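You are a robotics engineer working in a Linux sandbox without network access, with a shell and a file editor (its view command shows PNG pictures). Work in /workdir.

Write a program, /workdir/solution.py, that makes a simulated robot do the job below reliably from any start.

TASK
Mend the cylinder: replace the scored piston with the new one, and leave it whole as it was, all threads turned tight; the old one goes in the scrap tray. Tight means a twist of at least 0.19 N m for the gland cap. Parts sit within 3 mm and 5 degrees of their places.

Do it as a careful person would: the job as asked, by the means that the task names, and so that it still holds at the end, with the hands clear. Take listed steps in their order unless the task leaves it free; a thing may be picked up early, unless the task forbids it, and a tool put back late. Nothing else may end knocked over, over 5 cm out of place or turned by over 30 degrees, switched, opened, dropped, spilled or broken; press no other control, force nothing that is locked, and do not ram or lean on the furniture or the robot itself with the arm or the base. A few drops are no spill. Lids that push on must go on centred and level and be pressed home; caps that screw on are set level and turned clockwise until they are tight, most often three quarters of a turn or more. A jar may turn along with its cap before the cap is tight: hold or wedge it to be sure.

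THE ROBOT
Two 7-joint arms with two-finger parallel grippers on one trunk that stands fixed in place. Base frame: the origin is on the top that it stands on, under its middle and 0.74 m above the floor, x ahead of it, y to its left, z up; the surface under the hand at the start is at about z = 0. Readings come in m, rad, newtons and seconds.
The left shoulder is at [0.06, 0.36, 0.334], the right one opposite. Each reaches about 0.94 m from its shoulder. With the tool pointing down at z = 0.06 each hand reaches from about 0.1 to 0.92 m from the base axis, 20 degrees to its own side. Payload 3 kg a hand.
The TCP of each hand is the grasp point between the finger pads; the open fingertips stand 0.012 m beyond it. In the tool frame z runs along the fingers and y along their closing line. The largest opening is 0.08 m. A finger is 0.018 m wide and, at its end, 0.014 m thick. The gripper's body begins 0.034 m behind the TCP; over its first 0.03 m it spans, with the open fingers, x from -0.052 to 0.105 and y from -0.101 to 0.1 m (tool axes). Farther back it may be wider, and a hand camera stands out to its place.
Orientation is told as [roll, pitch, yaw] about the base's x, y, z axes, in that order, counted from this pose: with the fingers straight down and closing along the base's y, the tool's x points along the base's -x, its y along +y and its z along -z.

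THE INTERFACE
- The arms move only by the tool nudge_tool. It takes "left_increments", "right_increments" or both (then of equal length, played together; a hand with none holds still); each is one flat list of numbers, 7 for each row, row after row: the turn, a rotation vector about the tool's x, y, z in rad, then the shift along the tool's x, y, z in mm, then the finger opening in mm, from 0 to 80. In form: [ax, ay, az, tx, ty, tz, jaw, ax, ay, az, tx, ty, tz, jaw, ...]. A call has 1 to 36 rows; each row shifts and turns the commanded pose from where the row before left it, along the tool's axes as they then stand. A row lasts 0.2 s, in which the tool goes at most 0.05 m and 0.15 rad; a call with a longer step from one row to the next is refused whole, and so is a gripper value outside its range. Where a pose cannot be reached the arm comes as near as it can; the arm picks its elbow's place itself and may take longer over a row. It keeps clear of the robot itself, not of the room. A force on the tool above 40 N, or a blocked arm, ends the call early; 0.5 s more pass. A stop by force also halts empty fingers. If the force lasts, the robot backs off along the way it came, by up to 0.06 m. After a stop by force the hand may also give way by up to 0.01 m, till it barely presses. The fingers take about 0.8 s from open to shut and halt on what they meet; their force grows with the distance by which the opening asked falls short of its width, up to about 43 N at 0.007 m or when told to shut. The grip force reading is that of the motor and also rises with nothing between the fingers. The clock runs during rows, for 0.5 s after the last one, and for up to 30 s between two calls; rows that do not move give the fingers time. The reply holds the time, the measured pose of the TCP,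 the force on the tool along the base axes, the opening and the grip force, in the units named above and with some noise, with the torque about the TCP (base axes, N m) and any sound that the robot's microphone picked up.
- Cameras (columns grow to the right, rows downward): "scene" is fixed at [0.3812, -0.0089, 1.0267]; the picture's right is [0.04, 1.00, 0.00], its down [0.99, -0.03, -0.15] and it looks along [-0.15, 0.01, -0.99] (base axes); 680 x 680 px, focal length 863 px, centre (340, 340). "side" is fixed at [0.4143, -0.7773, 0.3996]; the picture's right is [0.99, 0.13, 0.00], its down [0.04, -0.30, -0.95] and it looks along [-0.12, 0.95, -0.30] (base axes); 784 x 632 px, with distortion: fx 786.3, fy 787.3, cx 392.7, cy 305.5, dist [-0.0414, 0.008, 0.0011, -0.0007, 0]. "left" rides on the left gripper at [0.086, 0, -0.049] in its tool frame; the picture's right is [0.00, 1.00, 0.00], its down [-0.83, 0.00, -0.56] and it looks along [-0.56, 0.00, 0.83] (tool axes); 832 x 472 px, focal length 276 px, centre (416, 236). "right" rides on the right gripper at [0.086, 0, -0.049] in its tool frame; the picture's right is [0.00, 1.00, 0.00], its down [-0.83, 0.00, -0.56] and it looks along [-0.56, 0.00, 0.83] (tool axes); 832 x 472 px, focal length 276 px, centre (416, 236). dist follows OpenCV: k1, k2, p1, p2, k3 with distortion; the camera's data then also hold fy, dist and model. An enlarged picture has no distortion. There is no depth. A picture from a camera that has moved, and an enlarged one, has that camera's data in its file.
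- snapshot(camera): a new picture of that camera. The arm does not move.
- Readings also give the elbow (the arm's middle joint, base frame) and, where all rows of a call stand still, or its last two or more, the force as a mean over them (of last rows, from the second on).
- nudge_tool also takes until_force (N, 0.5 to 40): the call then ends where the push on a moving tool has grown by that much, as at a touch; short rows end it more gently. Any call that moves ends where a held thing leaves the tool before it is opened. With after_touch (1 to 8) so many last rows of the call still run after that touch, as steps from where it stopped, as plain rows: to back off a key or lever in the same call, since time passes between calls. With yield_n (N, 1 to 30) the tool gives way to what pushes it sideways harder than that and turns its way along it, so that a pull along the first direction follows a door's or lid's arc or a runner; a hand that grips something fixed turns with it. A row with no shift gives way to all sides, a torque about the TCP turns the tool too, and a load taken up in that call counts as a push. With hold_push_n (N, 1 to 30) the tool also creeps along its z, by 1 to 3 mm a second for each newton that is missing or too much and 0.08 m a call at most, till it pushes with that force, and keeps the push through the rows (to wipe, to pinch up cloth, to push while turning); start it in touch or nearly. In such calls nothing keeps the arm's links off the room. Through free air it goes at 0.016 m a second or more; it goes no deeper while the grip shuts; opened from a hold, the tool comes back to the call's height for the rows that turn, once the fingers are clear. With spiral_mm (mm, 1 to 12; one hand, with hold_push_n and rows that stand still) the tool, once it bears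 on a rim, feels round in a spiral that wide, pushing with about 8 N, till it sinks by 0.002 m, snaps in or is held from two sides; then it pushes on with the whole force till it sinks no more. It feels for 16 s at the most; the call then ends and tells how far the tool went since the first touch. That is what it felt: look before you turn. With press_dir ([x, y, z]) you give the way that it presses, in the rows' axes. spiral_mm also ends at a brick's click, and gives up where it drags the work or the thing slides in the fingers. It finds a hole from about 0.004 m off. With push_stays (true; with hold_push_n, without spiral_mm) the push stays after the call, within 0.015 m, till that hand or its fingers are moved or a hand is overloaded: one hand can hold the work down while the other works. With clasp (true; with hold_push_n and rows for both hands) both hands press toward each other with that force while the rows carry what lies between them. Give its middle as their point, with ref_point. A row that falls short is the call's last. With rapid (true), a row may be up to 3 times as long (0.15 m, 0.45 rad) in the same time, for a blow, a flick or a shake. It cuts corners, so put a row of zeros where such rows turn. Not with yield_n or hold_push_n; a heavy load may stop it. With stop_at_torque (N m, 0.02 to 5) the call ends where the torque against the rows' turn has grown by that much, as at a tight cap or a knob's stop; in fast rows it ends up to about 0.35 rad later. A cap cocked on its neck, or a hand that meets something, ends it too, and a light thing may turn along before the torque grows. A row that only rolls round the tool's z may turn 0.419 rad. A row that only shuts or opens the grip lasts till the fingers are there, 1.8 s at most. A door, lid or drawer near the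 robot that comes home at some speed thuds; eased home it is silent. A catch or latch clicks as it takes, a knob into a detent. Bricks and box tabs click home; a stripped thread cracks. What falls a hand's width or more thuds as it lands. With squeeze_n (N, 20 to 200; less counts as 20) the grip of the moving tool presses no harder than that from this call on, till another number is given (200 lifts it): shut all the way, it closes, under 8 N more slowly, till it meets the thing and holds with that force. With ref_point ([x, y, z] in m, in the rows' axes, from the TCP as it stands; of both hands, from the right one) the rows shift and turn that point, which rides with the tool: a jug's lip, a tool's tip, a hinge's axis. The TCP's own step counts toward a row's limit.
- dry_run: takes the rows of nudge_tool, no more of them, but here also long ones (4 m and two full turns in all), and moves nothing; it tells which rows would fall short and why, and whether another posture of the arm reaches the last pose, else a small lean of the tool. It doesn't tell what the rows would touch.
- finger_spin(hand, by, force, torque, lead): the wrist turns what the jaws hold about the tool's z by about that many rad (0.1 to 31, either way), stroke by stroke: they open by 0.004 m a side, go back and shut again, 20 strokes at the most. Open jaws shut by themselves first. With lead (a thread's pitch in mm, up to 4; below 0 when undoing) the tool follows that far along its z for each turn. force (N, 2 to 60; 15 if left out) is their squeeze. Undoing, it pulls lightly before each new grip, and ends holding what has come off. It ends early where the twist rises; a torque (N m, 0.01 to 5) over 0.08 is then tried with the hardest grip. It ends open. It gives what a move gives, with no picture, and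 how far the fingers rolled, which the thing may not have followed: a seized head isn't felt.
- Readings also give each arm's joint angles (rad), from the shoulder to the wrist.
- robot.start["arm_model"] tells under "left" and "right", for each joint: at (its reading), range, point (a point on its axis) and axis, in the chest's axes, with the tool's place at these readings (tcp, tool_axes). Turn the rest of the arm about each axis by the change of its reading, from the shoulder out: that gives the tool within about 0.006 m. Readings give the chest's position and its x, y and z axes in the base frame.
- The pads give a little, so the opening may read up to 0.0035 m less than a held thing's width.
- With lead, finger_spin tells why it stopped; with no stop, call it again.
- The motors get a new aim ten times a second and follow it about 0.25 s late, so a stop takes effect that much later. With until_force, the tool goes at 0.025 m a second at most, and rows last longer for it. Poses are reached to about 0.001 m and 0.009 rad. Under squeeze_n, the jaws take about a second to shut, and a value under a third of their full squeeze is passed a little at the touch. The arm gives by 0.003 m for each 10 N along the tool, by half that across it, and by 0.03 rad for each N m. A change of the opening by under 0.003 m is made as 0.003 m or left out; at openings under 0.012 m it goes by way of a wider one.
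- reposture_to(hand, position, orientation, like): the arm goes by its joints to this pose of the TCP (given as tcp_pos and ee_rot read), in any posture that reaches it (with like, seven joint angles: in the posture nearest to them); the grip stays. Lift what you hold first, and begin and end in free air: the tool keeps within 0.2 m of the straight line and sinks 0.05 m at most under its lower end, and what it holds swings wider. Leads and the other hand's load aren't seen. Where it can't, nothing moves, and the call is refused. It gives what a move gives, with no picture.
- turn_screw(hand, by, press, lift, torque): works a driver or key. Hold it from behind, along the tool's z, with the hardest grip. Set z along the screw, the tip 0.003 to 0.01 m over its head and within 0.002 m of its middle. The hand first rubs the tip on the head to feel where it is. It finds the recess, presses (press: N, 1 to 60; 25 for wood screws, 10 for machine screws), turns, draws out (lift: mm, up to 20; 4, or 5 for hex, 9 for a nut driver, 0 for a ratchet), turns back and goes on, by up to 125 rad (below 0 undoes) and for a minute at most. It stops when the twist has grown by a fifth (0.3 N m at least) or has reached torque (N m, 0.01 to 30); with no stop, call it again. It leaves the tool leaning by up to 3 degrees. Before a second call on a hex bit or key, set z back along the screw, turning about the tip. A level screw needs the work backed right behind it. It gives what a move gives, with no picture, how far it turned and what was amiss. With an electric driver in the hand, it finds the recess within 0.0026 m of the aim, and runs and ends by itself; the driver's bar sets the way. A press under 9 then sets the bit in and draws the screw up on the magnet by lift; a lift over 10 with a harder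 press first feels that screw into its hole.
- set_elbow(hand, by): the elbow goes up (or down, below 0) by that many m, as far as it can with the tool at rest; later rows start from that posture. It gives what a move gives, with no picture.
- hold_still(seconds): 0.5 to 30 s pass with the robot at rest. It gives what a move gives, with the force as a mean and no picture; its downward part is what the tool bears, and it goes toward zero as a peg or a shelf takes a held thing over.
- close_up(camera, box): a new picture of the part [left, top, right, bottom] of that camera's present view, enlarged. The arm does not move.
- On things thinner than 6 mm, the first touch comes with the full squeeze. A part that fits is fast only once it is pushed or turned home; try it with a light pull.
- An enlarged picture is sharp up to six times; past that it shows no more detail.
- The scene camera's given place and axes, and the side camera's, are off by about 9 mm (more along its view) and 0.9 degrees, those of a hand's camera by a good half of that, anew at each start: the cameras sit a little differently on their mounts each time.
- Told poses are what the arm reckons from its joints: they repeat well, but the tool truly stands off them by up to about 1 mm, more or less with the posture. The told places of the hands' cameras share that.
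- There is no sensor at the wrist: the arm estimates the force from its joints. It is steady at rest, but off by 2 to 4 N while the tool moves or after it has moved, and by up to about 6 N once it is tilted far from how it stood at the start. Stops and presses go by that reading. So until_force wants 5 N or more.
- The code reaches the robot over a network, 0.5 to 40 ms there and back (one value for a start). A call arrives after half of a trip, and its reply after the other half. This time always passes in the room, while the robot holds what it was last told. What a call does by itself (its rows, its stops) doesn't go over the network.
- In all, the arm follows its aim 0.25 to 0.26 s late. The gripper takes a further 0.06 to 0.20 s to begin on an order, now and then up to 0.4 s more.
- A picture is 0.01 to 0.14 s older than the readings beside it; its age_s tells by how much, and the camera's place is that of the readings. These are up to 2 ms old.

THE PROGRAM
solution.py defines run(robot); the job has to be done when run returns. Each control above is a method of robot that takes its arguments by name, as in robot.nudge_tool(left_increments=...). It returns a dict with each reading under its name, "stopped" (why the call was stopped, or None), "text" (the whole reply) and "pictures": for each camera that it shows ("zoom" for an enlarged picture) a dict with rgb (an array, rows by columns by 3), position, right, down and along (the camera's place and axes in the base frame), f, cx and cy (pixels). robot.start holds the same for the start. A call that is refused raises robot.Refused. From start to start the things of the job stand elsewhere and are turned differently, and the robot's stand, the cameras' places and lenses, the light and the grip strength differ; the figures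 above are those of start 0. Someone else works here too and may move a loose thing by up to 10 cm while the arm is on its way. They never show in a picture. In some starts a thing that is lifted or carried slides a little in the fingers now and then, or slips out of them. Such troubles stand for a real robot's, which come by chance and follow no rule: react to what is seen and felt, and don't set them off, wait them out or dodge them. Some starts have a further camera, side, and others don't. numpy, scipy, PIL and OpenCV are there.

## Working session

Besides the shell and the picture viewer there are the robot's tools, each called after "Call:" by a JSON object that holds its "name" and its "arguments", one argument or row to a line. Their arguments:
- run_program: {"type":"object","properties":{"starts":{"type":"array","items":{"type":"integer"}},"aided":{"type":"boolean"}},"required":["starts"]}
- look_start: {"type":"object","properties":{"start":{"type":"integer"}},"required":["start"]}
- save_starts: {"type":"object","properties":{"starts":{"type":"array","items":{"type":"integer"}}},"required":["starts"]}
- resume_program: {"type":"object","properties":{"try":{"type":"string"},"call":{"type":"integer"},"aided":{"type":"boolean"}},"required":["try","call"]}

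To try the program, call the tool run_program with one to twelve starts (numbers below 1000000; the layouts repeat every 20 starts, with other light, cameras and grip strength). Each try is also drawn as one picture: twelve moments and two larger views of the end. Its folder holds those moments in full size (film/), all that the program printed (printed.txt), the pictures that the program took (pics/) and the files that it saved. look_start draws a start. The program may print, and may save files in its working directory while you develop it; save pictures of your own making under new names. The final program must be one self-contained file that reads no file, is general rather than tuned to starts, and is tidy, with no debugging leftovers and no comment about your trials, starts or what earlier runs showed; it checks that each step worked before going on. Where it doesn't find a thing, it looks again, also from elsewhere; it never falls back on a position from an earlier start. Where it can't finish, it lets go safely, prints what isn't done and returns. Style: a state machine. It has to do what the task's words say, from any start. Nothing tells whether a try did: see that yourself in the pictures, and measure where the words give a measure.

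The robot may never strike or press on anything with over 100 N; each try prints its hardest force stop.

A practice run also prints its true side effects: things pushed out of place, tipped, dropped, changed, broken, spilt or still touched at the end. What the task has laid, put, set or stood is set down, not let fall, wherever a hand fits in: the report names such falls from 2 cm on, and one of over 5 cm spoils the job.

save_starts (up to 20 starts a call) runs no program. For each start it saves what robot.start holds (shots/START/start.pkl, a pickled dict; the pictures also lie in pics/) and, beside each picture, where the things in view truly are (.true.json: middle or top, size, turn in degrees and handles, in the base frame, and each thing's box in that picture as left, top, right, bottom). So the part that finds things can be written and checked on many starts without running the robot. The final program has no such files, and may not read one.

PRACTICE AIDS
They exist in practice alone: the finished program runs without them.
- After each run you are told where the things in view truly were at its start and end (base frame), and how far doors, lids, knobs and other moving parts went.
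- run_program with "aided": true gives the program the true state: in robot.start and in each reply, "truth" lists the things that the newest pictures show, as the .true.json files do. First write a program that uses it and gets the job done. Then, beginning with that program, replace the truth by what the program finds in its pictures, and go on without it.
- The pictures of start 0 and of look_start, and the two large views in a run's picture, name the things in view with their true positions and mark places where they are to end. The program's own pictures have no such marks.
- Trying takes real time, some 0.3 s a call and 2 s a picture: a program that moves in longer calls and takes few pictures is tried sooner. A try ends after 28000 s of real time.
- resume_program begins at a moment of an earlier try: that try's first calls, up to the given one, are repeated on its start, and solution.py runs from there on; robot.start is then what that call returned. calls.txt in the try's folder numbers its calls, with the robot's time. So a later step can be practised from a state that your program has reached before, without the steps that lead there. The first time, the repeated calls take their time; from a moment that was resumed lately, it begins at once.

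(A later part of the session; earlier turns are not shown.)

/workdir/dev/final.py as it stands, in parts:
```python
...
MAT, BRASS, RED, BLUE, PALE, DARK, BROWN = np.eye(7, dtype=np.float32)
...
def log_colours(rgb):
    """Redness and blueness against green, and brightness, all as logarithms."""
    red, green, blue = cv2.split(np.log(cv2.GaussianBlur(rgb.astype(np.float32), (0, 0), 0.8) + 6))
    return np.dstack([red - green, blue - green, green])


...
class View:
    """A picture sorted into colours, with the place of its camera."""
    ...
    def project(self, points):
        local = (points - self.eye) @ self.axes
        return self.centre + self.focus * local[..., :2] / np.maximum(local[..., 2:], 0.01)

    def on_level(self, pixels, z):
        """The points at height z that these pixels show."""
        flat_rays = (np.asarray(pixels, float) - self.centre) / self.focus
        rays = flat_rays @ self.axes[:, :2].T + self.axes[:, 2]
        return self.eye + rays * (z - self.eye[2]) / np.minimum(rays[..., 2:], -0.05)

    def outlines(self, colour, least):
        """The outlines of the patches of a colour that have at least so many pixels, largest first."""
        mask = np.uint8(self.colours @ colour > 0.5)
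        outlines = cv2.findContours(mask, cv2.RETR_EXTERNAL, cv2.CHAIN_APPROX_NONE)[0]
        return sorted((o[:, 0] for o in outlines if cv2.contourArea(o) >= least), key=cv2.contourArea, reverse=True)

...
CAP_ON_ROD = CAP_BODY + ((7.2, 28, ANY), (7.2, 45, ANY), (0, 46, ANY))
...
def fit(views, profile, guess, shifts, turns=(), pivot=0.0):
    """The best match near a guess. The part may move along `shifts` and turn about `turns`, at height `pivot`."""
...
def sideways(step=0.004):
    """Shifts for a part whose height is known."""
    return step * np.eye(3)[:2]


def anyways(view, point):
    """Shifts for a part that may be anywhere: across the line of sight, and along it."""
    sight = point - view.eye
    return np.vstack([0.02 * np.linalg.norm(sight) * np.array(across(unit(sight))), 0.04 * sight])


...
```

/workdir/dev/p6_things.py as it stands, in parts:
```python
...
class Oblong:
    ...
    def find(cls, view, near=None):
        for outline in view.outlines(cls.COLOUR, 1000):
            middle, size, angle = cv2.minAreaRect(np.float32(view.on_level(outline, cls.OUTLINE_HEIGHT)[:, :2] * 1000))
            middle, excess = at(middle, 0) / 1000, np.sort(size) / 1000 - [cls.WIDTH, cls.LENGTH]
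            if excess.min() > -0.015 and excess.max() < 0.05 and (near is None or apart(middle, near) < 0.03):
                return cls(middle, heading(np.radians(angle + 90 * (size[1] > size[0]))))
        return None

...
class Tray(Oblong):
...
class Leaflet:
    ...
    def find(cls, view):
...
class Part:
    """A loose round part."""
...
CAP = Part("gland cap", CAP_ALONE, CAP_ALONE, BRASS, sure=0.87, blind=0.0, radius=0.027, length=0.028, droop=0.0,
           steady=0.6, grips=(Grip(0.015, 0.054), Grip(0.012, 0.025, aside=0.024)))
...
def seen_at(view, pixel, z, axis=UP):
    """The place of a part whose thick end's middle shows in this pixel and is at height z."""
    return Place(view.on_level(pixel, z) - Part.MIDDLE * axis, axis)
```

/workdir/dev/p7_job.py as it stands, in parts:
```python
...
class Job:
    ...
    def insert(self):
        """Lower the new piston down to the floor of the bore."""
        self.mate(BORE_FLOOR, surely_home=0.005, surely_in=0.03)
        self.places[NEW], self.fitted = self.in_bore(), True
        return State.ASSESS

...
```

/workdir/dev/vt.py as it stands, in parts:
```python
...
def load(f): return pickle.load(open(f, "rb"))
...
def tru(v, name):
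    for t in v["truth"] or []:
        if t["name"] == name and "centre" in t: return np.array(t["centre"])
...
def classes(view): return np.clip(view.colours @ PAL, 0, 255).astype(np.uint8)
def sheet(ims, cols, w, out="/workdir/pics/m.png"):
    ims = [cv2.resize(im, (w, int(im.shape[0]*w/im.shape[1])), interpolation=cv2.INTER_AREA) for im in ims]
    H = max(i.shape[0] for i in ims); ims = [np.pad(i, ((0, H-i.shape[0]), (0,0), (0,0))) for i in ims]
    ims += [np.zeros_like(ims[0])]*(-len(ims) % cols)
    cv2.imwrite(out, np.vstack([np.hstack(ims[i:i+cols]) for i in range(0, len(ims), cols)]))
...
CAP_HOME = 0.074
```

```bash
cd /workdir && sed -n 340,700p dev/p7_*.py
```

```text
    def next_step(self):
        """The step that is due. A scored piston that has fallen out of sight or reach does not hold up the others."""
        if not (self.fixture and self.tray):
            raise Trouble(f"the {'cylinder' if self.tray else 'scrap tray'} is nowhere to be seen")
        if not self.calibrated:
            self.insist_on(NEW)
            return State.MEASURE
        if self.capped and not self.fitted:
            return State.UNSCREW
        if self.capped and not self.tight:
            return State.TIGHTEN
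        due = [part for part, done in ((OLD, self.scrapped), (NEW, self.fitted), (CAP, self.capped)) if not done]
        if not due:
            return State.DONE
        lost = OLD in self.unfound and self.unfound[OLD].in_vain
        hemmed_in = self.blocked is OLD and not self.inside(OLD)
        self.wanted = due[1] if due[0] is OLD and (lost or hemmed_in) and len(due) > 1 else due[0]
        if self.wanted is NEW and NEW not in self.places:
            print("The new piston is not on the table: feeling for it in the bore.")
            self.places[NEW] = self.in_bore()
        else:
            self.insist_on(self.wanted)
        return State.TAKE

    def insist_on(self, part):
        """Make do with a fair match for a part that was not clearly seen."""
        if part in self.unfound:
            if self.unfound[part].in_vain:
                raise Trouble(f"the {part.name} is nowhere to be seen")
            self.places[part] = self.unfound[part].best

    def find_cylinder(self, view):
        """Find the cylinder by its cap and its plate."""
        for close, pixel in self.close_looks(view, CAP):
            cap = fit([close], CAP_ON_ROD, seen_at(close, pixel, CAP_HOME + Part.MIDDLE), sideways())
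            self.fixture = Fixture.find(view, near=cap.foot) if cap.score > GOOD_MATCH else None
            if self.fixture:
                self.fixture.middle = at(cap.foot, 0)
                self.sightings = [(close, fit([close], CAP_ON_ROD, cap, anyways(close, cap.foot)).point(Part.MIDDLE))]
                return

    def find_cap(self, view):
        _, cap = self.cap_on_cylinder(view)
        self.capped = cap.score > GOOD_MATCH and apart(cap.foot, self.fixture.middle) < 0.01
        return self.capped or self.spot(view, CAP)

    def find_old(self, view):
        """The scored piston is in the bore if the cap has not been off or its red tip shows there."""
        if self.capped and not self.fitted:
            return True
        in_bore = self.in_bore()
        tip = fit([self.camera.zoom(view, in_bore.point(OLD.length), 0.055)], OLD_TIP, in_bore, sideways(0.001))
        if tip.score > GOOD_MATCH and apart(tip.foot, in_bore.foot) < 0.005:
            self.places[OLD], self.scrapped = in_bore, False
        elif self.tray.holds(view, OLD):
            self.scrapped = True
        elif self.spot(view, OLD):
            self.scrapped = False
        else:
            return False
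        return True

    def find_new(self, view):
        return self.fitted or self.spot(view, NEW)

    def close_looks(self, view, part):
        """Enlarged views of the blobs that may be a part, each with the blob's pixel.

        The robot's own fingers and bases are left out, and so are the likenesses printed on the leaflet.
        """
        blobs = view.blobs(part.colour, part.radius)
        spots = view.on_level(blobs, part.radius)
        likely = (spots[:, 0] > 0.03) & (spots[:, 0] < 0.66) & (np.abs(spots[:, 1]) < 0.55)
        likely &= self.from_shoulders(spots) > 0.11
        for points in finger_outlines(self.hand.pose) + ([self.leaflet.points()] if self.leaflet else []):
            likely &= ~view.covered(blobs, points)
        for spot in spots[likely][:5]:
            close = self.camera.zoom(view, spot, 0.02 + part.length)
            yield close, close.project(spot)

    def spot(self, view, part):
        """Look for a loose part; returns whether its place is now known well enough to grip it.

        One view will do if it stands on the table. It takes two if it rests any other way, or where a grip has failed.
        """
        looks, search = [], self.unfound[part]
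        for close, pixel in self.close_looks(view, part):
            place = part.fit_level(close, seen_at(close, pixel, Part.MIDDLE))
            doubtful = (self.fixture.spans(place.foot) or self.tray.spans(place.foot)
                        or any(apart(pose.pos, place.foot) < 0.01 for pose in self.failed))
            if not doubtful and part.worth(close, place, wariness=1) > part.sure:
                self.places[part] = place
                return True
            looks.append((close, pixel))
        search.add(looks)
        if search.best.score > GOOD_MATCH:
            self.places[part] = search.best
        return search.best.score > GOOD_MATCH

    def cap_on_cylinder(self, view):
        """An enlarged view of the cylinder's top, and the best match for the cap there."""
        close = self.camera.zoom(view, self.on_axis(CAP_HOME + 0.02), 0.055)
        offsets = np.linspace(-1, 1, 7) * (0.006 if self.calibrated else 0.018)
        guesses = (Place(self.on_axis(CAP_HOME + 0.003) + [x, y, 0]) for x, y in product(offsets, offsets))
        guess = max(guesses, key=lambda guess: match(close, CAP_ON_ROD, guess))
        return close, fit([close], CAP_ON_ROD, guess, anyways(close, guess.foot))

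    def inspect_cap(self):
        _, cap = self.cap_on_cylinder(self.camera.look())
        if cap.score < GOOD_MATCH or apart(cap.foot, self.fixture.middle) > 0.01:
            raise Trouble("the cap is not on the cylinder")
        return cap

    def home_in(self, part, place, pose):
        """Hover over a part till it is seen to be where the hand expects it; returns the grip's pose and the place."""
        first = place
        for _ in range(5):
            close = self.camera.zoom(self.camera.look(), place.point(part.length / 2), 0.03 + part.length / 2)
            seen = part.fit_level(close, place)
            if seen.score < FAIR_MATCH or apart(seen.foot, first.foot) > 0.012:
                raise Trouble(f"the {part.name} is not where it was")
            swing = wrap(seen.heading - place.heading) * place.tilted
            goal = seen.foot + turn(swing * UP) @ (pose.pos - place.foot)
            shift, pose, place = apart(goal, pose.pos), Pose.pitched(goal, pose.yaw + swing, pose.pitch), seen
            self.hand.to(pose.height(self.hand.aim.pos[2])).wait().go()
            if shift < 0.002:
                return pose, place
        raise Trouble(f"the {part.name} does not stay still")

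    # ------------------------------------------------------------ planning

    def obstacles(self, apart_from):
        """Points on the cylinder in its fixture, the tray, the leaflet and the loose parts but one."""
        return np.vstack([thing.points() for thing in (self.fixture, self.tray, self.leaflet) if thing]
                         + [part.points(place) for part, place in self.places.items() if part is not apart_from])

    def from_shoulders(self, point):
        return np.minimum(apart(point, self.hand.shoulder), apart(point, self.idle_hand.shoulder))

    def cramping(self, spot):
        """The cost of working close to the robot."""
        return 40 * max(0, 0.32 - self.from_shoulders(spot))

    def yaws(self, point, first=0.0, step=np.pi / 8):
        """The yaws `first` plus so many steps that the wrist allows at a point."""
        low, high = self.hand.yaw_range(point)
        return first + step * np.arange(np.ceil((low - first) / step), (high - first) / step)

    @staticmethod
    def pose_for(place, grip, yaw, pitch, shallow=0.0):
        """The pose for a grip, raised by `shallow` or as far as the table asks."""
        pose = Pose.pitched(place.point(grip.height) + grip.aside * UP, yaw, pitch)
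        return pose.shifted(UP * max(shallow, 0.0025 - heights_of(grip.boxes, pose)[0]))

    def grip_yaws(self, place, grip):
        """The yaws for a grip, each with how far it is out of square to a fallen part."""
        point, square = place.point(grip.height), place.heading + np.pi / 2 * bool(grip.aside)
        if not place.tilted:
            return [(yaw, 0.0) for yaw in self.yaws(point)]
        skews = {grip.skew * part for part in SKEWS}
        return [(yaw, abs(skew)) for skew in skews for yaw in self.yaws(point, square + skew, np.pi)]

    def grips_on(self, part, place):
        """The options for gripping a part. Best is the grip with which an upright hand can hold it upright."""
        own, options = part.points(place), []
        for grip in part.grips:
            if grip.aside and abs(place.axis[2]) > 0.4:
                continue
            shallows = (0,) if place.upright or grip.aside else (0, 0.004, 0.007)
            for (yaw, skew), pitch, shallow in product(self.grip_yaws(place, grip), GRIP_PITCHES, shallows):
                pose = self.pose_for(place, grip, yaw, pitch, shallow)
                room = clearances(hand_boxes(grip.jaw, grip.jaw), pose, own)
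                if not clears_table(grip, pose) or room[FINGERS].min() < 0.001 or room[BODY].min() < 0.004:
                    continue
                if part is OLD or grip is not part.grips[0]:
                    cost = 2 * abs(pitch) + (12 if part is not OLD else 0.3 * part.grips.index(grip))
                else:
                    ways = Hold.of(part, grip, place, pose).ways_down()
                    cost = abs(pitch) + (ways[0][0] if ways else np.inf)
                options.append(Option(cost + 100 * shallow + 8 * skew + 2 * bool(grip.aside), pose, grip))
        return options

    def ways_onto(self, spot, cost):
        """The options for setting the held part down on a spot, each with whether it then stands."""
        return [(Option(cost + extra, self.hold.pose_on(spot, yaw, pitch), self.hold.grip), stands)
                for extra, pitch, stands in self.hold.ways_down() for yaw in self.yaws(spot)]

    def crowding(self, pose, grip, obstacles):
        """The cost of how near the hand comes to things; it has no end if that is too near.

        Fingers that are yet to shut must have nothing but the part between them.
        """
        if not clears_table(grip, pose):
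            return np.inf
        room = clearances(grip.boxes if self.hold else hand_boxes(0, grip.jaw), pose, obstacles)
        if room[FINGERS].min() < 0.001 or room[BODY].min() < 0.003:
            return np.inf
        return 60 * max(0, 0.025 - room[BODY].min()) + 60 * max(0, 0.006 - room[FINGERS].min())

    def choose(self, options, part):
        """The cheapest option that leaves the hand room and is in reach."""
        def near(pose, others):
            return sum(other.gap(pose)[0] < 0.045 and other.gap(pose)[1] < 0.17 for other in others)

        obstacles, refused = self.obstacles(part), []
        for option in options:
            option.cost += 0.1 * abs(option.pose.yaw - self.hand.aim.yaw) + 1.5 * near(option.pose, self.failed)
            option.cost += self.crowding(option.pose, option.grip, obstacles)
            if option.then and option.cost < np.inf:
                option.cost += self.crowding(option.then, part.grips[0], obstacles)
        for option in sorted(options, key=lambda option: option.cost):
            if option.cost == np.inf or len(refused) > 150:
                break
            if not near(option.pose, refused):
                later = (option.then.height(ABOVE_ALL + 0.08), option.then) if option.then else ()
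                if self.hand.reaches(*self.route(option.pose), option.pose.height(ABOVE_ALL + 0.08), *later):
                    self.chosen, self.blocked = option.pose, None
                    return option
                refused.append(option.pose)
        self.blocked = part
        raise Trouble(f"the hand has no way to get there with the {part.name}")

    def safe_height(self, pose):
        """The TCP height at which the hand and its load pass over the cylinder and the parts."""
        lowest = heights_of(OPEN_HAND, pose).min()
        if self.hold:
            lowest = min(lowest, self.hold.part.points(self.hold.place_at(pose))[:, 2].min())
        return ABOVE_ALL + pose.pos[2] - lowest

    def backed_off(self, pose):
        """The pose, moved out from the idle arm's shoulder if it is high enough for that and close to it."""
        away = at(pose.pos - self.idle_hand.shoulder, 0)
        aloft = pose.pos[2] > self.safe_height(pose) - 0.015
        return pose.shifted(unit(away) * max(0, 0.24 - np.linalg.norm(away)) * aloft)

    def route(self, goal):
        """Up, across and down; higher where the leaflet is in the way."""
        start, parts = self.backed_off(self.hand.aim), np.linspace(0, 1, 12)
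        lowest = max(self.safe_height(start.toward(goal, part)) for part in parts)
        page = self.leaflet.points() if self.leaflet else np.full((1, 3), 9.0)
        for level in lowest + np.array([0, 0.05, 0.1, 0.15]):
            first, second = start.height(max(level, start.pos[2])), goal.height(max(level, goal.pos[2]))
            if all(clearances(OPEN_HAND, first.toward(second, part), page).min() > 0.01 for part in parts):
                break
        return first, second, goal

    # ------------------------------------------------------------ moving

    def travel(self, goal):
        self.hand.to(*self.route(goal), shift=CARRY_SHIFT if self.hold else ROW_SHIFT).wait().go()
        if self.hold and not self.hand.grips(self.hold.grip.width):
            raise Trouble(f"the {self.hold.part.name} is no longer held")

    def rise(self):
        hand = self.hand
        hand.to(hand.aim.height(max(self.safe_height(hand.aim), hand.aim.pos[2])), shift=CARRY_SHIFT).go(slack=0.012)
        if not self.hold:
            hand.open(WIDE_OPEN)

    def lift(self, hold):
        self.hold, self.chosen = hold, None
        self.places.pop(hold.part, None)
        self.rise()

    def let_go(self):
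        hand, hold, self.hold, self.chosen = self.hand, self.hold, None, None
        self.places[hold.part] = hold.place_at(hand.aim)
        hand.open(hold.grip.jaw).wait(2)
        self.rise()

    def set_down(self, options, colour, radius):
        """Set the held part down in the best way. If it is upright, its spot can be seen to show only `colour`."""
        hand, hold = self.hand, self.hold
        obstacles = KDTree(self.obstacles(hold.part))
        options = [option for option in options
                   if obstacles.query(hold.part.points(hold.place_at(option.pose)))[0].min() > 0.008]
        pose = self.choose(options, hold.part).pose
        self.travel(pose.height(self.safe_height(pose)))
        place = hold.place_at(pose)
        if place.upright and abs(pose.pitch) < 0.2:
            around = np.vstack([tube_points(place.foot, UP, part * radius, 0, 0, 0.004) for part in (0.3, 0.65, 1)])
            if self.camera.look().share(colour, around) < 0.93:
                raise Trouble(f"the spot for the {hold.part.name} is not as expected")
        hand.to(pose.shifted(0.045 * UP)).go()
        if hand.feel(pose.pos - 0.008 * UP, 6) and hand.aim.pos[2] > pose.pos[2] + 0.026:
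            raise Trouble(f"the {hold.part.name} met something on its way down")
        self.let_go()

    def mate(self, height, surely_home, surely_in):
        """Lower the held part along the cylinder's axis toward a height, feeling for the way where it catches.

        It may hang lower in the fingers than when it was taken, so the hand may stop short by `surely_in`.
        """
        hand, hold, spot = self.hand, self.hold, self.on_axis(height)
        options = [Option(0, hold.pose_on(spot, yaw, hold.standing_pitch), hold.grip) for yaw in self.yaws(spot)]
        pose = self.choose(options, hold.part).pose
        self.travel(pose.height(self.safe_height(pose)))
        caught = np.inf
        for _ in range(4):
            if not hand.feel(at(hand.aim.pos, pose.pos[2] - 0.008), 8):
                raise Trouble(f"the {hold.part.name} met nothing")
            short = hand.aim.pos[2] - pose.pos[2]
            if short < surely_home or short > caught - 0.002 or not hand.grips(hold.grip.width):
                break
            caught = short
            hand.spiral(0.004)
        if short > surely_in or not hand.grips(hold.grip.width):
            raise Trouble(f"the {hold.part.name} does not go into its place")
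        self.let_go()

    def hover_over_cylinder(self):
        """Bring the open hand upright over the rod; returns the range of yaws there."""
        hand = self.hand
        low, high = hand.yaw_range(self.fixture.middle)
        hand.open(WIDE_OPEN)
        self.travel(Pose(self.on_axis(ABOVE_ALL + 0.012), np.clip(hand.aim.yaw, low + 0.3, high - 0.3)))
        return hand.yaw_range()

    def grip_cap(self, foot, yaw, squeeze=200):
        """Take a new grip on the cap on the cylinder, with its foot at this height."""
        hand, grip = self.hand, CAP.grips[0]
        pose = Pose(self.on_axis(foot + grip.height + 0.001), yaw)
        if hand.jaw == WIDE_OPEN:
            hand.roll(yaw).open(grip.jaw).go()
            if hand.feel(pose.pos):
                raise Trouble("the fingers met something on their way to the cap")
        else:
            hand.open(grip.width + 0.011).to(replace(pose, yaw=hand.aim.yaw)).roll(yaw).go(free=False)
        hand.shut().go(free=False, squeeze_n=squeeze)
        if not hand.grips(grip.width):
            raise Trouble("the fingers missed the cap")

    def twist_borne(self):
        """Turn the gripped cap a little further and let go; returns the twist that it bore."""
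        hand = self.hand
        hand.roll(hand.aim.yaw - 0.28, angle=0.04).wait(3).go(free=False)
        loaded = hand.read("torque")[2]
        hand.open(CAP.grips[0].width + 0.011).wait(3).go(free=False)
        return loaded - hand.read("torque")[2]


def run(robot):
    Job(robot).run()
```

```bash
cd /workdir && cat dev/dbg.py dev/dbgrun.py dev/vt.py /tmp/c.py; ls runs/022_start101 | head -50; head -40 runs/022_start101/log.txt
```

```text
import pickle
np.set_printoptions(precision=4, suppress=True, linewidth=200)
class Spy:
    """development wrapper: logs calls to log.txt, keeps pictures and truth"""
    def __init__(s, robot):
        s.r, s.start, s.Refused, s.n, s.seen, s.pics = robot, robot.start, robot.Refused, 0, {}, 0
        s.last = dict(robot.start); s.f = open("log.txt", "w"); s.tag = ""
    def log(s, *a): print(*a, file=s.f, flush=True)
    def truth(s, name):
        return s.seen[name][3]
    def watch(s, r):
        p = np.array(s.last["left_tcp_pos"]); R = Rotation.from_euler("xyz", s.last["left_ee_rot"]).as_matrix() @ FINGERS_DOWN
        for t in r.get("truth", []):
            if "centre" not in t: continue
            w = np.array(t["centre"]); rel = R.T @ (w - p); o = s.seen.get(t["name"])
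            if o is not None and ((np.linalg.norm(w - o[0]) > 0.003 and np.linalg.norm(rel - o[1]) > 0.003) or abs(t["tilt"] - o[2]) > 2):
                s.log("   !!!", t["name"], "world", o[0], "->", w, "rel", o[1].round(3), "->", rel.round(3), "tilt", t["tilt"], "yaw", t["yaw"])
            s.seen[t["name"]] = (w, rel, t["tilt"], t)
    def __getattr__(s, name):
        fn = getattr(s.r, name)
        def call(**kw):
            r = fn(**kw); s.n += 1; s.last.update(r)
            h = kw.get("hand") or ("right" if "right_increments" in kw and "left_increments" not in kw else "left")
            o = {k: (np.round(v, 2).tolist() if isinstance(v, list) else v) for k, v in kw.items() if "incr" not in k}
            if name in ("snapshot", "close_up"):
                cam = list(r["pictures"].values())[0]
                pickle.dump(dict(cam=cam, pos=s.last["left_tcp_pos"], rot=s.last["left_ee_rot"], opening=s.last["left_opening"], truth=r.get("truth"), tag=s.tag), open(f"v{s.n:03d}_{s.tag}.pkl", "wb"))
                s.log(s.n, name, o)
            elif "t" in r:
                extra = [l for l in r["text"].split("\n") if not l.startswith(("left", "right", "chest", "t:", "stopped"))]
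                s.log(s.n, h[0], name.replace("nudge_tool", ""), o or "", "t", r["t"], r[h+"_tcp_pos"], r[h+"_ee_rot"], "F", r[h+"_wrist_force"], "Tz", r[h+"_torque"][2], "op", r[h+"_opening"], r[h+"_gripper_force"], "q7", r[h+"_joint angles"][6],
                      (r["stopped"] or "").replace("the force on the tool changed by as much as was asked; the commanded pose now lies on the row's line, as far along as the tool got", "TOUCH"), extra or "")
            else: s.log(s.n, name, r["text"][:150])
            s.watch(r)
            return r
        return call


import time
_STATES = [s.name.lower() for s in State if s is not State.DONE]
_trace = []
CHAOS = None
def _traced(name):
    fn = getattr(Job, name)
    def call(self):
        self.robot.tag = name
        self.robot.log("==", name, "wanted", self.wanted and self.wanted.name, "cpu", round(time.process_time(), 1))
        _trace.append(name[:4])
        try:
            return fn(self)
        except Exception as e:
            self.robot.log("   XXX", repr(e)); raise
    setattr(Job, name, call)
for _n in _STATES: _traced(_n)
_LOG = []
def _show(r):
    if isinstance(r, tuple): r = r[-1]
    if isinstance(r, Place): return f"foot {r.foot} axis {r.axis.round(2)} tilt {np.degrees(np.arccos(np.clip(r.axis[2], -1, 1))):.0f} score {r.score:.2f}"
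    if isinstance(r, Option): return f"cost {r.cost:.2f} pos {r.pose.pos} yaw {r.pose.yaw:.2f} pitch {r.pose.pitch:.2f} grip {r.grip.height, r.grip.width} then {r.then and round(r.then.yaw, 2)}"
    return r
def _logged(cls, name):
    fn = getattr(cls, name)
    def call(self, *a, **k):
        r = fn(self, *a, **k)
        _LOG[0].log("   ", name, getattr(self, "name", ""), _show(r), f"centre {r.point(self.length / 2)}" if cls is Part else "")
        if name == "twist_borne": _trace.append(f"tw{r:.2f}")
        return r
    setattr(cls, name, call)
for _n in ("cap_on_cylinder", "choose", "twist_borne"): _logged(Job, _n)
for _n in ("fit_level", "fit_fallen", "fit_jointly"): _logged(Part, _n)
def run(robot):
    spy = Spy(robot); _LOG.append(spy)
    job = Job(spy)
    if CHAOS: CHAOS(job, spy)
    try:
        job.run()
    except Exception:
        import traceback
        print(traceback.format_exc()[-1200:])
    print(" ".join(_trace), "calls", spy.n, "t", spy.last.get("t"))
"""offline test helpers"""
import pickle, glob, sys, os, time
src = "".join(open(f"/workdir/dev/{n}.py").read() for n in os.environ.get("PARTS", "p1_head p2_motion p3_room p4_sight p5_parts p6_things").split() if os.path.exists(f"/workdir/dev/{n}.py"))
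exec(compile(src, "sol", "exec"))
np.set_printoptions(precision=4, suppress=True, linewidth=220)
RUNS = sorted(glob.glob("/workdir/runs/009_start*"), key=lambda d: int(d.split("start")[1]))
def files(d, tag): return sorted(glob.glob(f"{d}/v*_{tag}.pkl"))
def load(f): return pickle.load(open(f, "rb"))
def mat_of(d): return np.median(log_colours(load(files(d, "survey")[0])["cam"]["rgb"])[40:280].reshape(-1, 3), axis=0)
def tru(v, name):
    for t in v["truth"] or []:
        if t["name"] == name and "centre" in t: return np.array(t["centre"])
def tool(v): return np.array(v["pos"]), Rotation.from_euler("xyz", v["rot"]).as_matrix() @ FINGERS_DOWN
PAL = np.array([[40,120,40],[0,220,255],[0,0,255],[255,80,0],[255,255,255],[0,0,0],[30,80,150]], np.float32)
def classes(view): return np.clip(view.colours @ PAL, 0, 255).astype(np.uint8)
def sheet(ims, cols, w, out="/workdir/pics/m.png"):
    ims = [cv2.resize(im, (w, int(im.shape[0]*w/im.shape[1])), interpolation=cv2.INTER_AREA) for im in ims]
    H = max(i.shape[0] for i in ims); ims = [np.pad(i, ((0, H-i.shape[0]), (0,0), (0,0))) for i in ims]
    ims += [np.zeros_like(ims[0])]*(-len(ims) % cols)
    cv2.imwrite(out, np.vstack([np.hstack(ims[i:i+cols]) for i in range(0, len(ims), cols)]))
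def overlay(rgb, view, profile, place):
    labels, w, _ = paint(view, profile, place); im = rgb[:, :, ::-1].copy()
    l = labels.astype(int); l[l >= len(profile)] = 0
    e = np.zeros(l.shape, bool); e[1:] |= l[1:] != l[:-1]; e[:, 1:] |= l[:, 1:] != l[:, :-1]
    im[w][e] = (255, 0, 255); return im, w
def crop(im, w, pad=10):
    return im[max(0, w[0].start-pad):w[0].stop+pad, max(0, w[1].start-pad):w[1].stop+pad]
def square(im, n=380):
    s = n/max(im.shape[:2]); im = cv2.resize(im, None, fx=s, fy=s, interpolation=cv2.INTER_AREA if s < 1 else cv2.INTER_NEAREST)[:n, :n]
    return np.pad(im, ((0, n-im.shape[0]), (0, n-im.shape[1]), (0, 0)))
def setup(d):
    """mat colour and mount of a run of the state machine"""
    fs = sorted(glob.glob(f"{d}/v*.pkl"))
    mat = np.median(log_colours(load(fs[0])["cam"]["rgb"][:236]), axis=(0, 1))
    cyl = at(tru(load(fs[0]), "gland cap"), CAP_HOME); sights = []
    for f in [fs[1]] + files(d, "measure")[1:4:2]:
        view = View(load(f)["cam"], mat, np.zeros(6))
        g = Place(view.on_level(view.project(cyl) if sights else np.array([416, 236]), CAP_HOME + 0.02) - 0.02 * UP)
        g = Place(view.on_level(np.argwhere(view.colours @ BRASS > 0.5).mean(0)[::-1], CAP_HOME + 0.02) - 0.02 * UP)
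        sights.append((view, FIT(view, CAP_ON_ROD, g, anyways(view, g.foot)).point(0.013)))
    return mat, *calibrate(sights, CAP_HOME + 0.013)
FIT = lambda view, *a: fit([view], *a)
CAP_HOME = 0.074
import sys; sys.path.insert(0,'/workdir/dev')
from vt import *
rng=np.random.default_rng(0)
for d in sorted(glob.glob('/workdir/runs/020_*')):
    fs=sorted(glob.glob(d+'/v*.pkl')); mat=np.median(log_colours(load(fs[0])["cam"]["rgb"][:236]),axis=(0,1))
    v=load(sorted(glob.glob(d+'/v*_measure.pkl'))[1]); close=View(v['cam'],mat,np.zeros(6)); true=at(tru(v,'gland cap'),0.077)
    out=[]; t=time.time()
    for r in (0,0.008,0.014,0.02,0.024):
        c=true+r*heading(rng.uniform(0,7)); offs=np.linspace(-1,1,7)*0.018
        g=max((Place(c+[x,y,0]) for x,y in product(offs,offs)),key=lambda g:match(close,CAP_ON_ROD,g))
        f=fit([close],CAP_ON_ROD,g,anyways(close,g.foot)); out.append(round(f.score,2))
    print(d[-8:],out,(f.foot-at(true,0.074))*1000,round((time.time()-t)/5,2))
calls.txt
film
film.png
log.txt
pics
printed.txt
solution.py
v003_assess.pkl
v004_assess.pkl
v007_assess.pkl
v008_assess.pkl
v011_assess.pkl
v012_assess.pkl
v015_assess.pkl
v016_assess.pkl
v019_assess.pkl
v020_assess.pkl
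v023_assess.pkl
v024_assess.pkl
v027_assess.pkl
v028_assess.pkl
v031_assess.pkl
v032_assess.pkl
v035_assess.pkl
v036_assess.pkl
v037_assess.pkl
v038_assess.pkl
v039_assess.pkl
v040_assess.pkl
v043_measure.pkl
v044_measure.pkl
v046_measure.pkl
v047_measure.pkl
v049_unscrew.pkl
v050_unscrew.pkl
v069_put_down.pkl
v074_assess.pkl
v075_assess.pkl
v076_assess.pkl
v077_assess.pkl
v078_assess.pkl
v079_assess.pkl
v080_assess.pkl
v081_assess.pkl
v084_assess.pkl
v085_assess.pkl
v086_assess.pkl
v087_assess.pkl
v088_assess.pkl
v089_assess.pkl
== prepare wanted None cpu 0.5
1 r   t 3.1 [0.4503, -0.6008, 0.3997] [-0.002, 0.003, -0.494] F [0.6, 0.2, 0.6] Tz 0.12 op 0.0801 0.1 q7 0.037  
== assess wanted None cpu 0.5
2 l   t 5.9 [0.2993, -0.0297, 0.36] [-0.002, 0.176, -0.004] F [-0.6, 1.2, -0.8] Tz 0.09 op 0.0801 0.1 q7 0.798  
3 snapshot {'camera': 'left'}
4 close_up {'camera': 'left', 'box': [395, 165, 475, 245]}
5 dry_run every row is in reach
6 l   t 8.0 [0.3597, -0.1997, 0.3397] [0.0, 0.454, 0.0] F [1.7, 0.1, 0.4] Tz -0.09 op 0.0801 0.1 q7 1.033  
7 snapshot {'camera': 'left'}
8 close_up {'camera': 'left', 'box': [529, 189, 609, 269]}
9 dry_run every row is in reach
10 l   t 11.3 [0.4195, 0.2004, 0.341] [-0.002, 0.454, 0.0] F [2.7, -0.1, -1.0] Tz -0.11 op 0.0801 0.0 q7 0.264  
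11 snapshot {'camera': 'left'}
12 close_up {'camera': 'left', 'box': [207, 138, 287, 218]}
13 dry_run every row is in reach
14 l   t 13.9 [0.4599, -0.0299, 0.3598] [0.004, 0.647, 0.002] F [2.5, 1.7, 2.4] Tz -0.12 op 0.0801 0.0 q7 0.7  
15 snapshot {'camera': 'left'}
16 close_up {'camera': 'left', 'box': [392, 159, 472, 239]}
17 dry_run every row is in reach
18 l   t 15.9 [0.2996, 0.0304, 0.3406] [0.0, 0.649, 0.0] F [3.7, -1.0, 0.5] Tz -0.23 op 0.0801 0.0 q7 0.585  
19 snapshot {'camera': 'left'}
20 close_up {'camera': 'left', 'box': [347, 270, 427, 350]}
   XXX Trouble('the cylinder is nowhere to be seen')
== recover wanted None cpu 2.3
21 l   t 17.1 [0.3, 0.0302, 0.3407] [0.0, 0.649, 0.0] F [3.8, -1.1, 0.6] Tz -0.21 op 0.0801 0.0 q7 0.585  
== assess wanted None cpu 2.3
22 l   t 18.6 [0.3001, -0.0309, 0.36] [0.0, 0.182, 0.002] F [0.8, 0.7, -0.4] Tz 0.02 op 0.0801 0.0 q7 0.784  
23 snapshot {'camera': 'left'}
24 close_up {'camera': 'left', 'box': [394, 166, 474, 246]}
25 dry_run every row is in reach
26 l   t 20.5 [0.3307, -0.1735, 0.3393] [0.0, 0.456, 0.0] F [1.7, -0.3, 1.8] Tz -0.04 op 0.0801 0.1 q7 1.021  
27 snapshot {'camera': 'left'}
28 close_up {'camera': 'left', 'box': [506, 212, 586, 292]}
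29 dry_run every row is in reach
30 l   t 23.8 [0.3902, 0.2279, 0.34] [-0.003, 0.45, 0.0] F [0.8, -0.5, -0.8] Tz -0.03 op 0.0801 0.1 q7 0.195  
31 snapshot {'camera': 'left'}
32 close_up {'camera': 'left', 'box': [186, 161, 266, 241]}
33 dry_run every row is in reach
34 l   t 26.4 [0.4305, -0.0039, 0.3594] [0.004, 0.651, 0.0] F [2.0, -0.8, 0.3] Tz -0.03 op 0.0801 0.0 q7 0.665  
35 snapshot {'camera': 'left'}
```

```bash
cd /workdir && cat > /tmp/d.py <<'EOF'
import sys; sys.path.insert(0,'/workdir/dev')
from vt import *
d='/workdir/runs/022_start101'
fs=sorted(glob.glob(d+'/v*_assess.pkl'))[:18]
mat=np.median(log_colours(load(fs[0])["cam"]["rgb"][:236]),axis=(0,1))
ims=[]
for a,b in zip(fs[::2],fs[1::2]):
    v=load(a); w=load(b)
    view=View(v['cam'],mat,np.zeros(6)); close=View(w['cam'],mat,np.zeros(6))
    blobs=view.blobs(CAP.colour,CAP.radius); spot=view.on_level(blobs,CAP.radius)[0]
    cap=fit([close],CAP_ON_ROD,seen_at(close,close.project(spot),CAP_HOME+Part.MIDDLE if False else 0.087),sideways())
    cap2=fit([close],CAP_ON_ROD,cap,anyways(close,cap.foot))
    print(os.path.basename(a), 'cap', cap.foot, round(cap.score,2), 'free', cap2.foot, round(cap2.score,2), 'true', tru(v,'gland cap'))
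    for outline in view.outlines(DARK,1000)[:4]:
        middle,size,angle=cv2.minAreaRect(np.float32(view.on_level(outline,0.01)[:,:2]*1000))
        print('    dark', np.round(middle), np.round(np.sort(size)))
    print('    tray', Tray.find(view))
    if len(ims)<4: ims += [v['cam']['rgb'][:,:,::-1], classes(view)]
sheet(ims,2,832)
EOF
python3 /tmp/d.py
```

```text
v003_assess.pkl cap [ 0.3467 -0.0034  0.074 ] 0.62 free [ 0.3405 -0.0037  0.0894] 0.9 true [0.335 0.    0.087]
    dark [ 618. -181.] [171. 186.]
    dark [ 962. -837.] [278. 626.]
    dark [ 900. -446.] [167. 398.]
    dark [911. 335.] [183. 382.]
    tray Tray(middle=array([0.3871, 0.2272, 0.    ]), along=array([0.0052, 1.    , 0.    ]))
v007_assess.pkl cap [0.3472 0.0046 0.074 ] 0.65 free [ 0.3458 -0.0036  0.0876] 0.94 true [0.335 0.    0.087]
    dark [ 609. -124.] [135. 194.]
    dark [ 410. -734.] [ 24. 731.]
    dark [678.  66.] [112. 195.]
    dark [ 678. -482.] [113. 194.]
    tray Tray(middle=array([0.3878, 0.2274, 0.    ]), along=array([0.0003, 1.    , 0.    ]))
v011_assess.pkl cap [ 0.3377 -0.0174  0.074 ] 0.46 free [ 0.3412 -0.0039  0.0923] 0.94 true [0.335 0.    0.087]
    dark [ 590. -238.] [143. 264.]
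    dark [694. 829.] [145. 299.]
    dark [745. -84.] [173. 185.]
    dark [746. 331.] [178. 426.]
    tray Tray(middle=array([0.3806, 0.2158, 0.    ]), along=array([-0.0007,  1.    ,  0.    ]))
v015_assess.pkl cap [0.6194 0.0501 0.074 ] 0.0 free [0.6194 0.0501 0.074 ] 0.0 true [0.335 0.    0.087]
    dark [ 639. -213.] [170. 319.]
    dark [684. 216.] [103. 152.]
    dark [346.  -5.] [107. 140.]
    dark [610.  64.] [ 50. 145.]
    tray Tray(middle=array([0.3821, 0.2225, 0.    ]), along=array([0.0002, 1.    , 0.    ]))
v019_assess.pkl cap [-0.0215 -0.0567  0.074 ] 0.0 free [-0.0215 -0.0567  0.074 ] 0.0 true [0.335 0.    0.087]
    dark [-58.  11.] [199. 291.]
    dark [ 542. -188.] [142. 202.]
    dark [492. 247.] [114. 186.]
    dark [349.  -8.] [109. 142.]
    tray Tray(middle=array([0.3894, 0.2225, 0.    ]), along=array([-0.0018,  1.    ,  0.    ]))
v023_assess.pkl cap [ 0.3465 -0.0031  0.074 ] 0.62 free [ 0.3405 -0.0036  0.0902] 0.89 true [0.335 0.    0.087]
    dark [ 869. -770.] [380. 761.]
    dark [ 618. -181.] [170. 185.]
    dark [ 895. -439.] [165. 391.]
    dark [895. 354.] [164. 378.]
    tray Tray(middle=array([0.3867, 0.2271, 0.    ]), along=array([0.003, 1.   , 0.   ]))
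v027_assess.pkl cap [0.3487 0.0035 0.074 ] 0.66 free [ 0.3459 -0.0037  0.0876] 0.94 true [0.335 0.    0.087]
    dark [ 615. -131.] [146. 189.]
    dark [ 380. -734.] [ 22. 731.]
    dark [650.  92.] [111. 199.]
    dark [ 649. -456.] [113. 192.]
    tray Tray(middle=array([0.3886, 0.227 , 0.    ]), along=array([0.0016, 1.    , 0.    ]))
v031_assess.pkl cap [ 0.3394 -0.0159  0.074 ] 0.47 free [ 0.341  -0.0036  0.0939] 0.94 true [0.335 0.    0.087]
    dark [709. 818.] [193. 252.]
    dark [ 597. -246.] [155. 271.]
    dark [686. -32.] [135. 261.]
    dark [708. 502.] [109. 192.]
    tray Tray(middle=array([0.3829, 0.2137, 0.    ]), along=array([0.012 , 0.9999, 0.    ]))
v035_assess.pkl cap [0.621  0.0484 0.074 ] 0.0 free [0.621  0.0484 0.074 ] 0.0 true [0.335 0.    0.087]
    dark [ 624. -201.] [171. 278.]
    dark [346.  -6.] [107. 140.]
    dark [654. 241.] [101. 151.]
    dark [16. -5.] [ 84. 104.]
    tray Tray(middle=array([0.3841, 0.2224, 0.    ]), along=array([0.0022, 1.    , 0.    ]))
```

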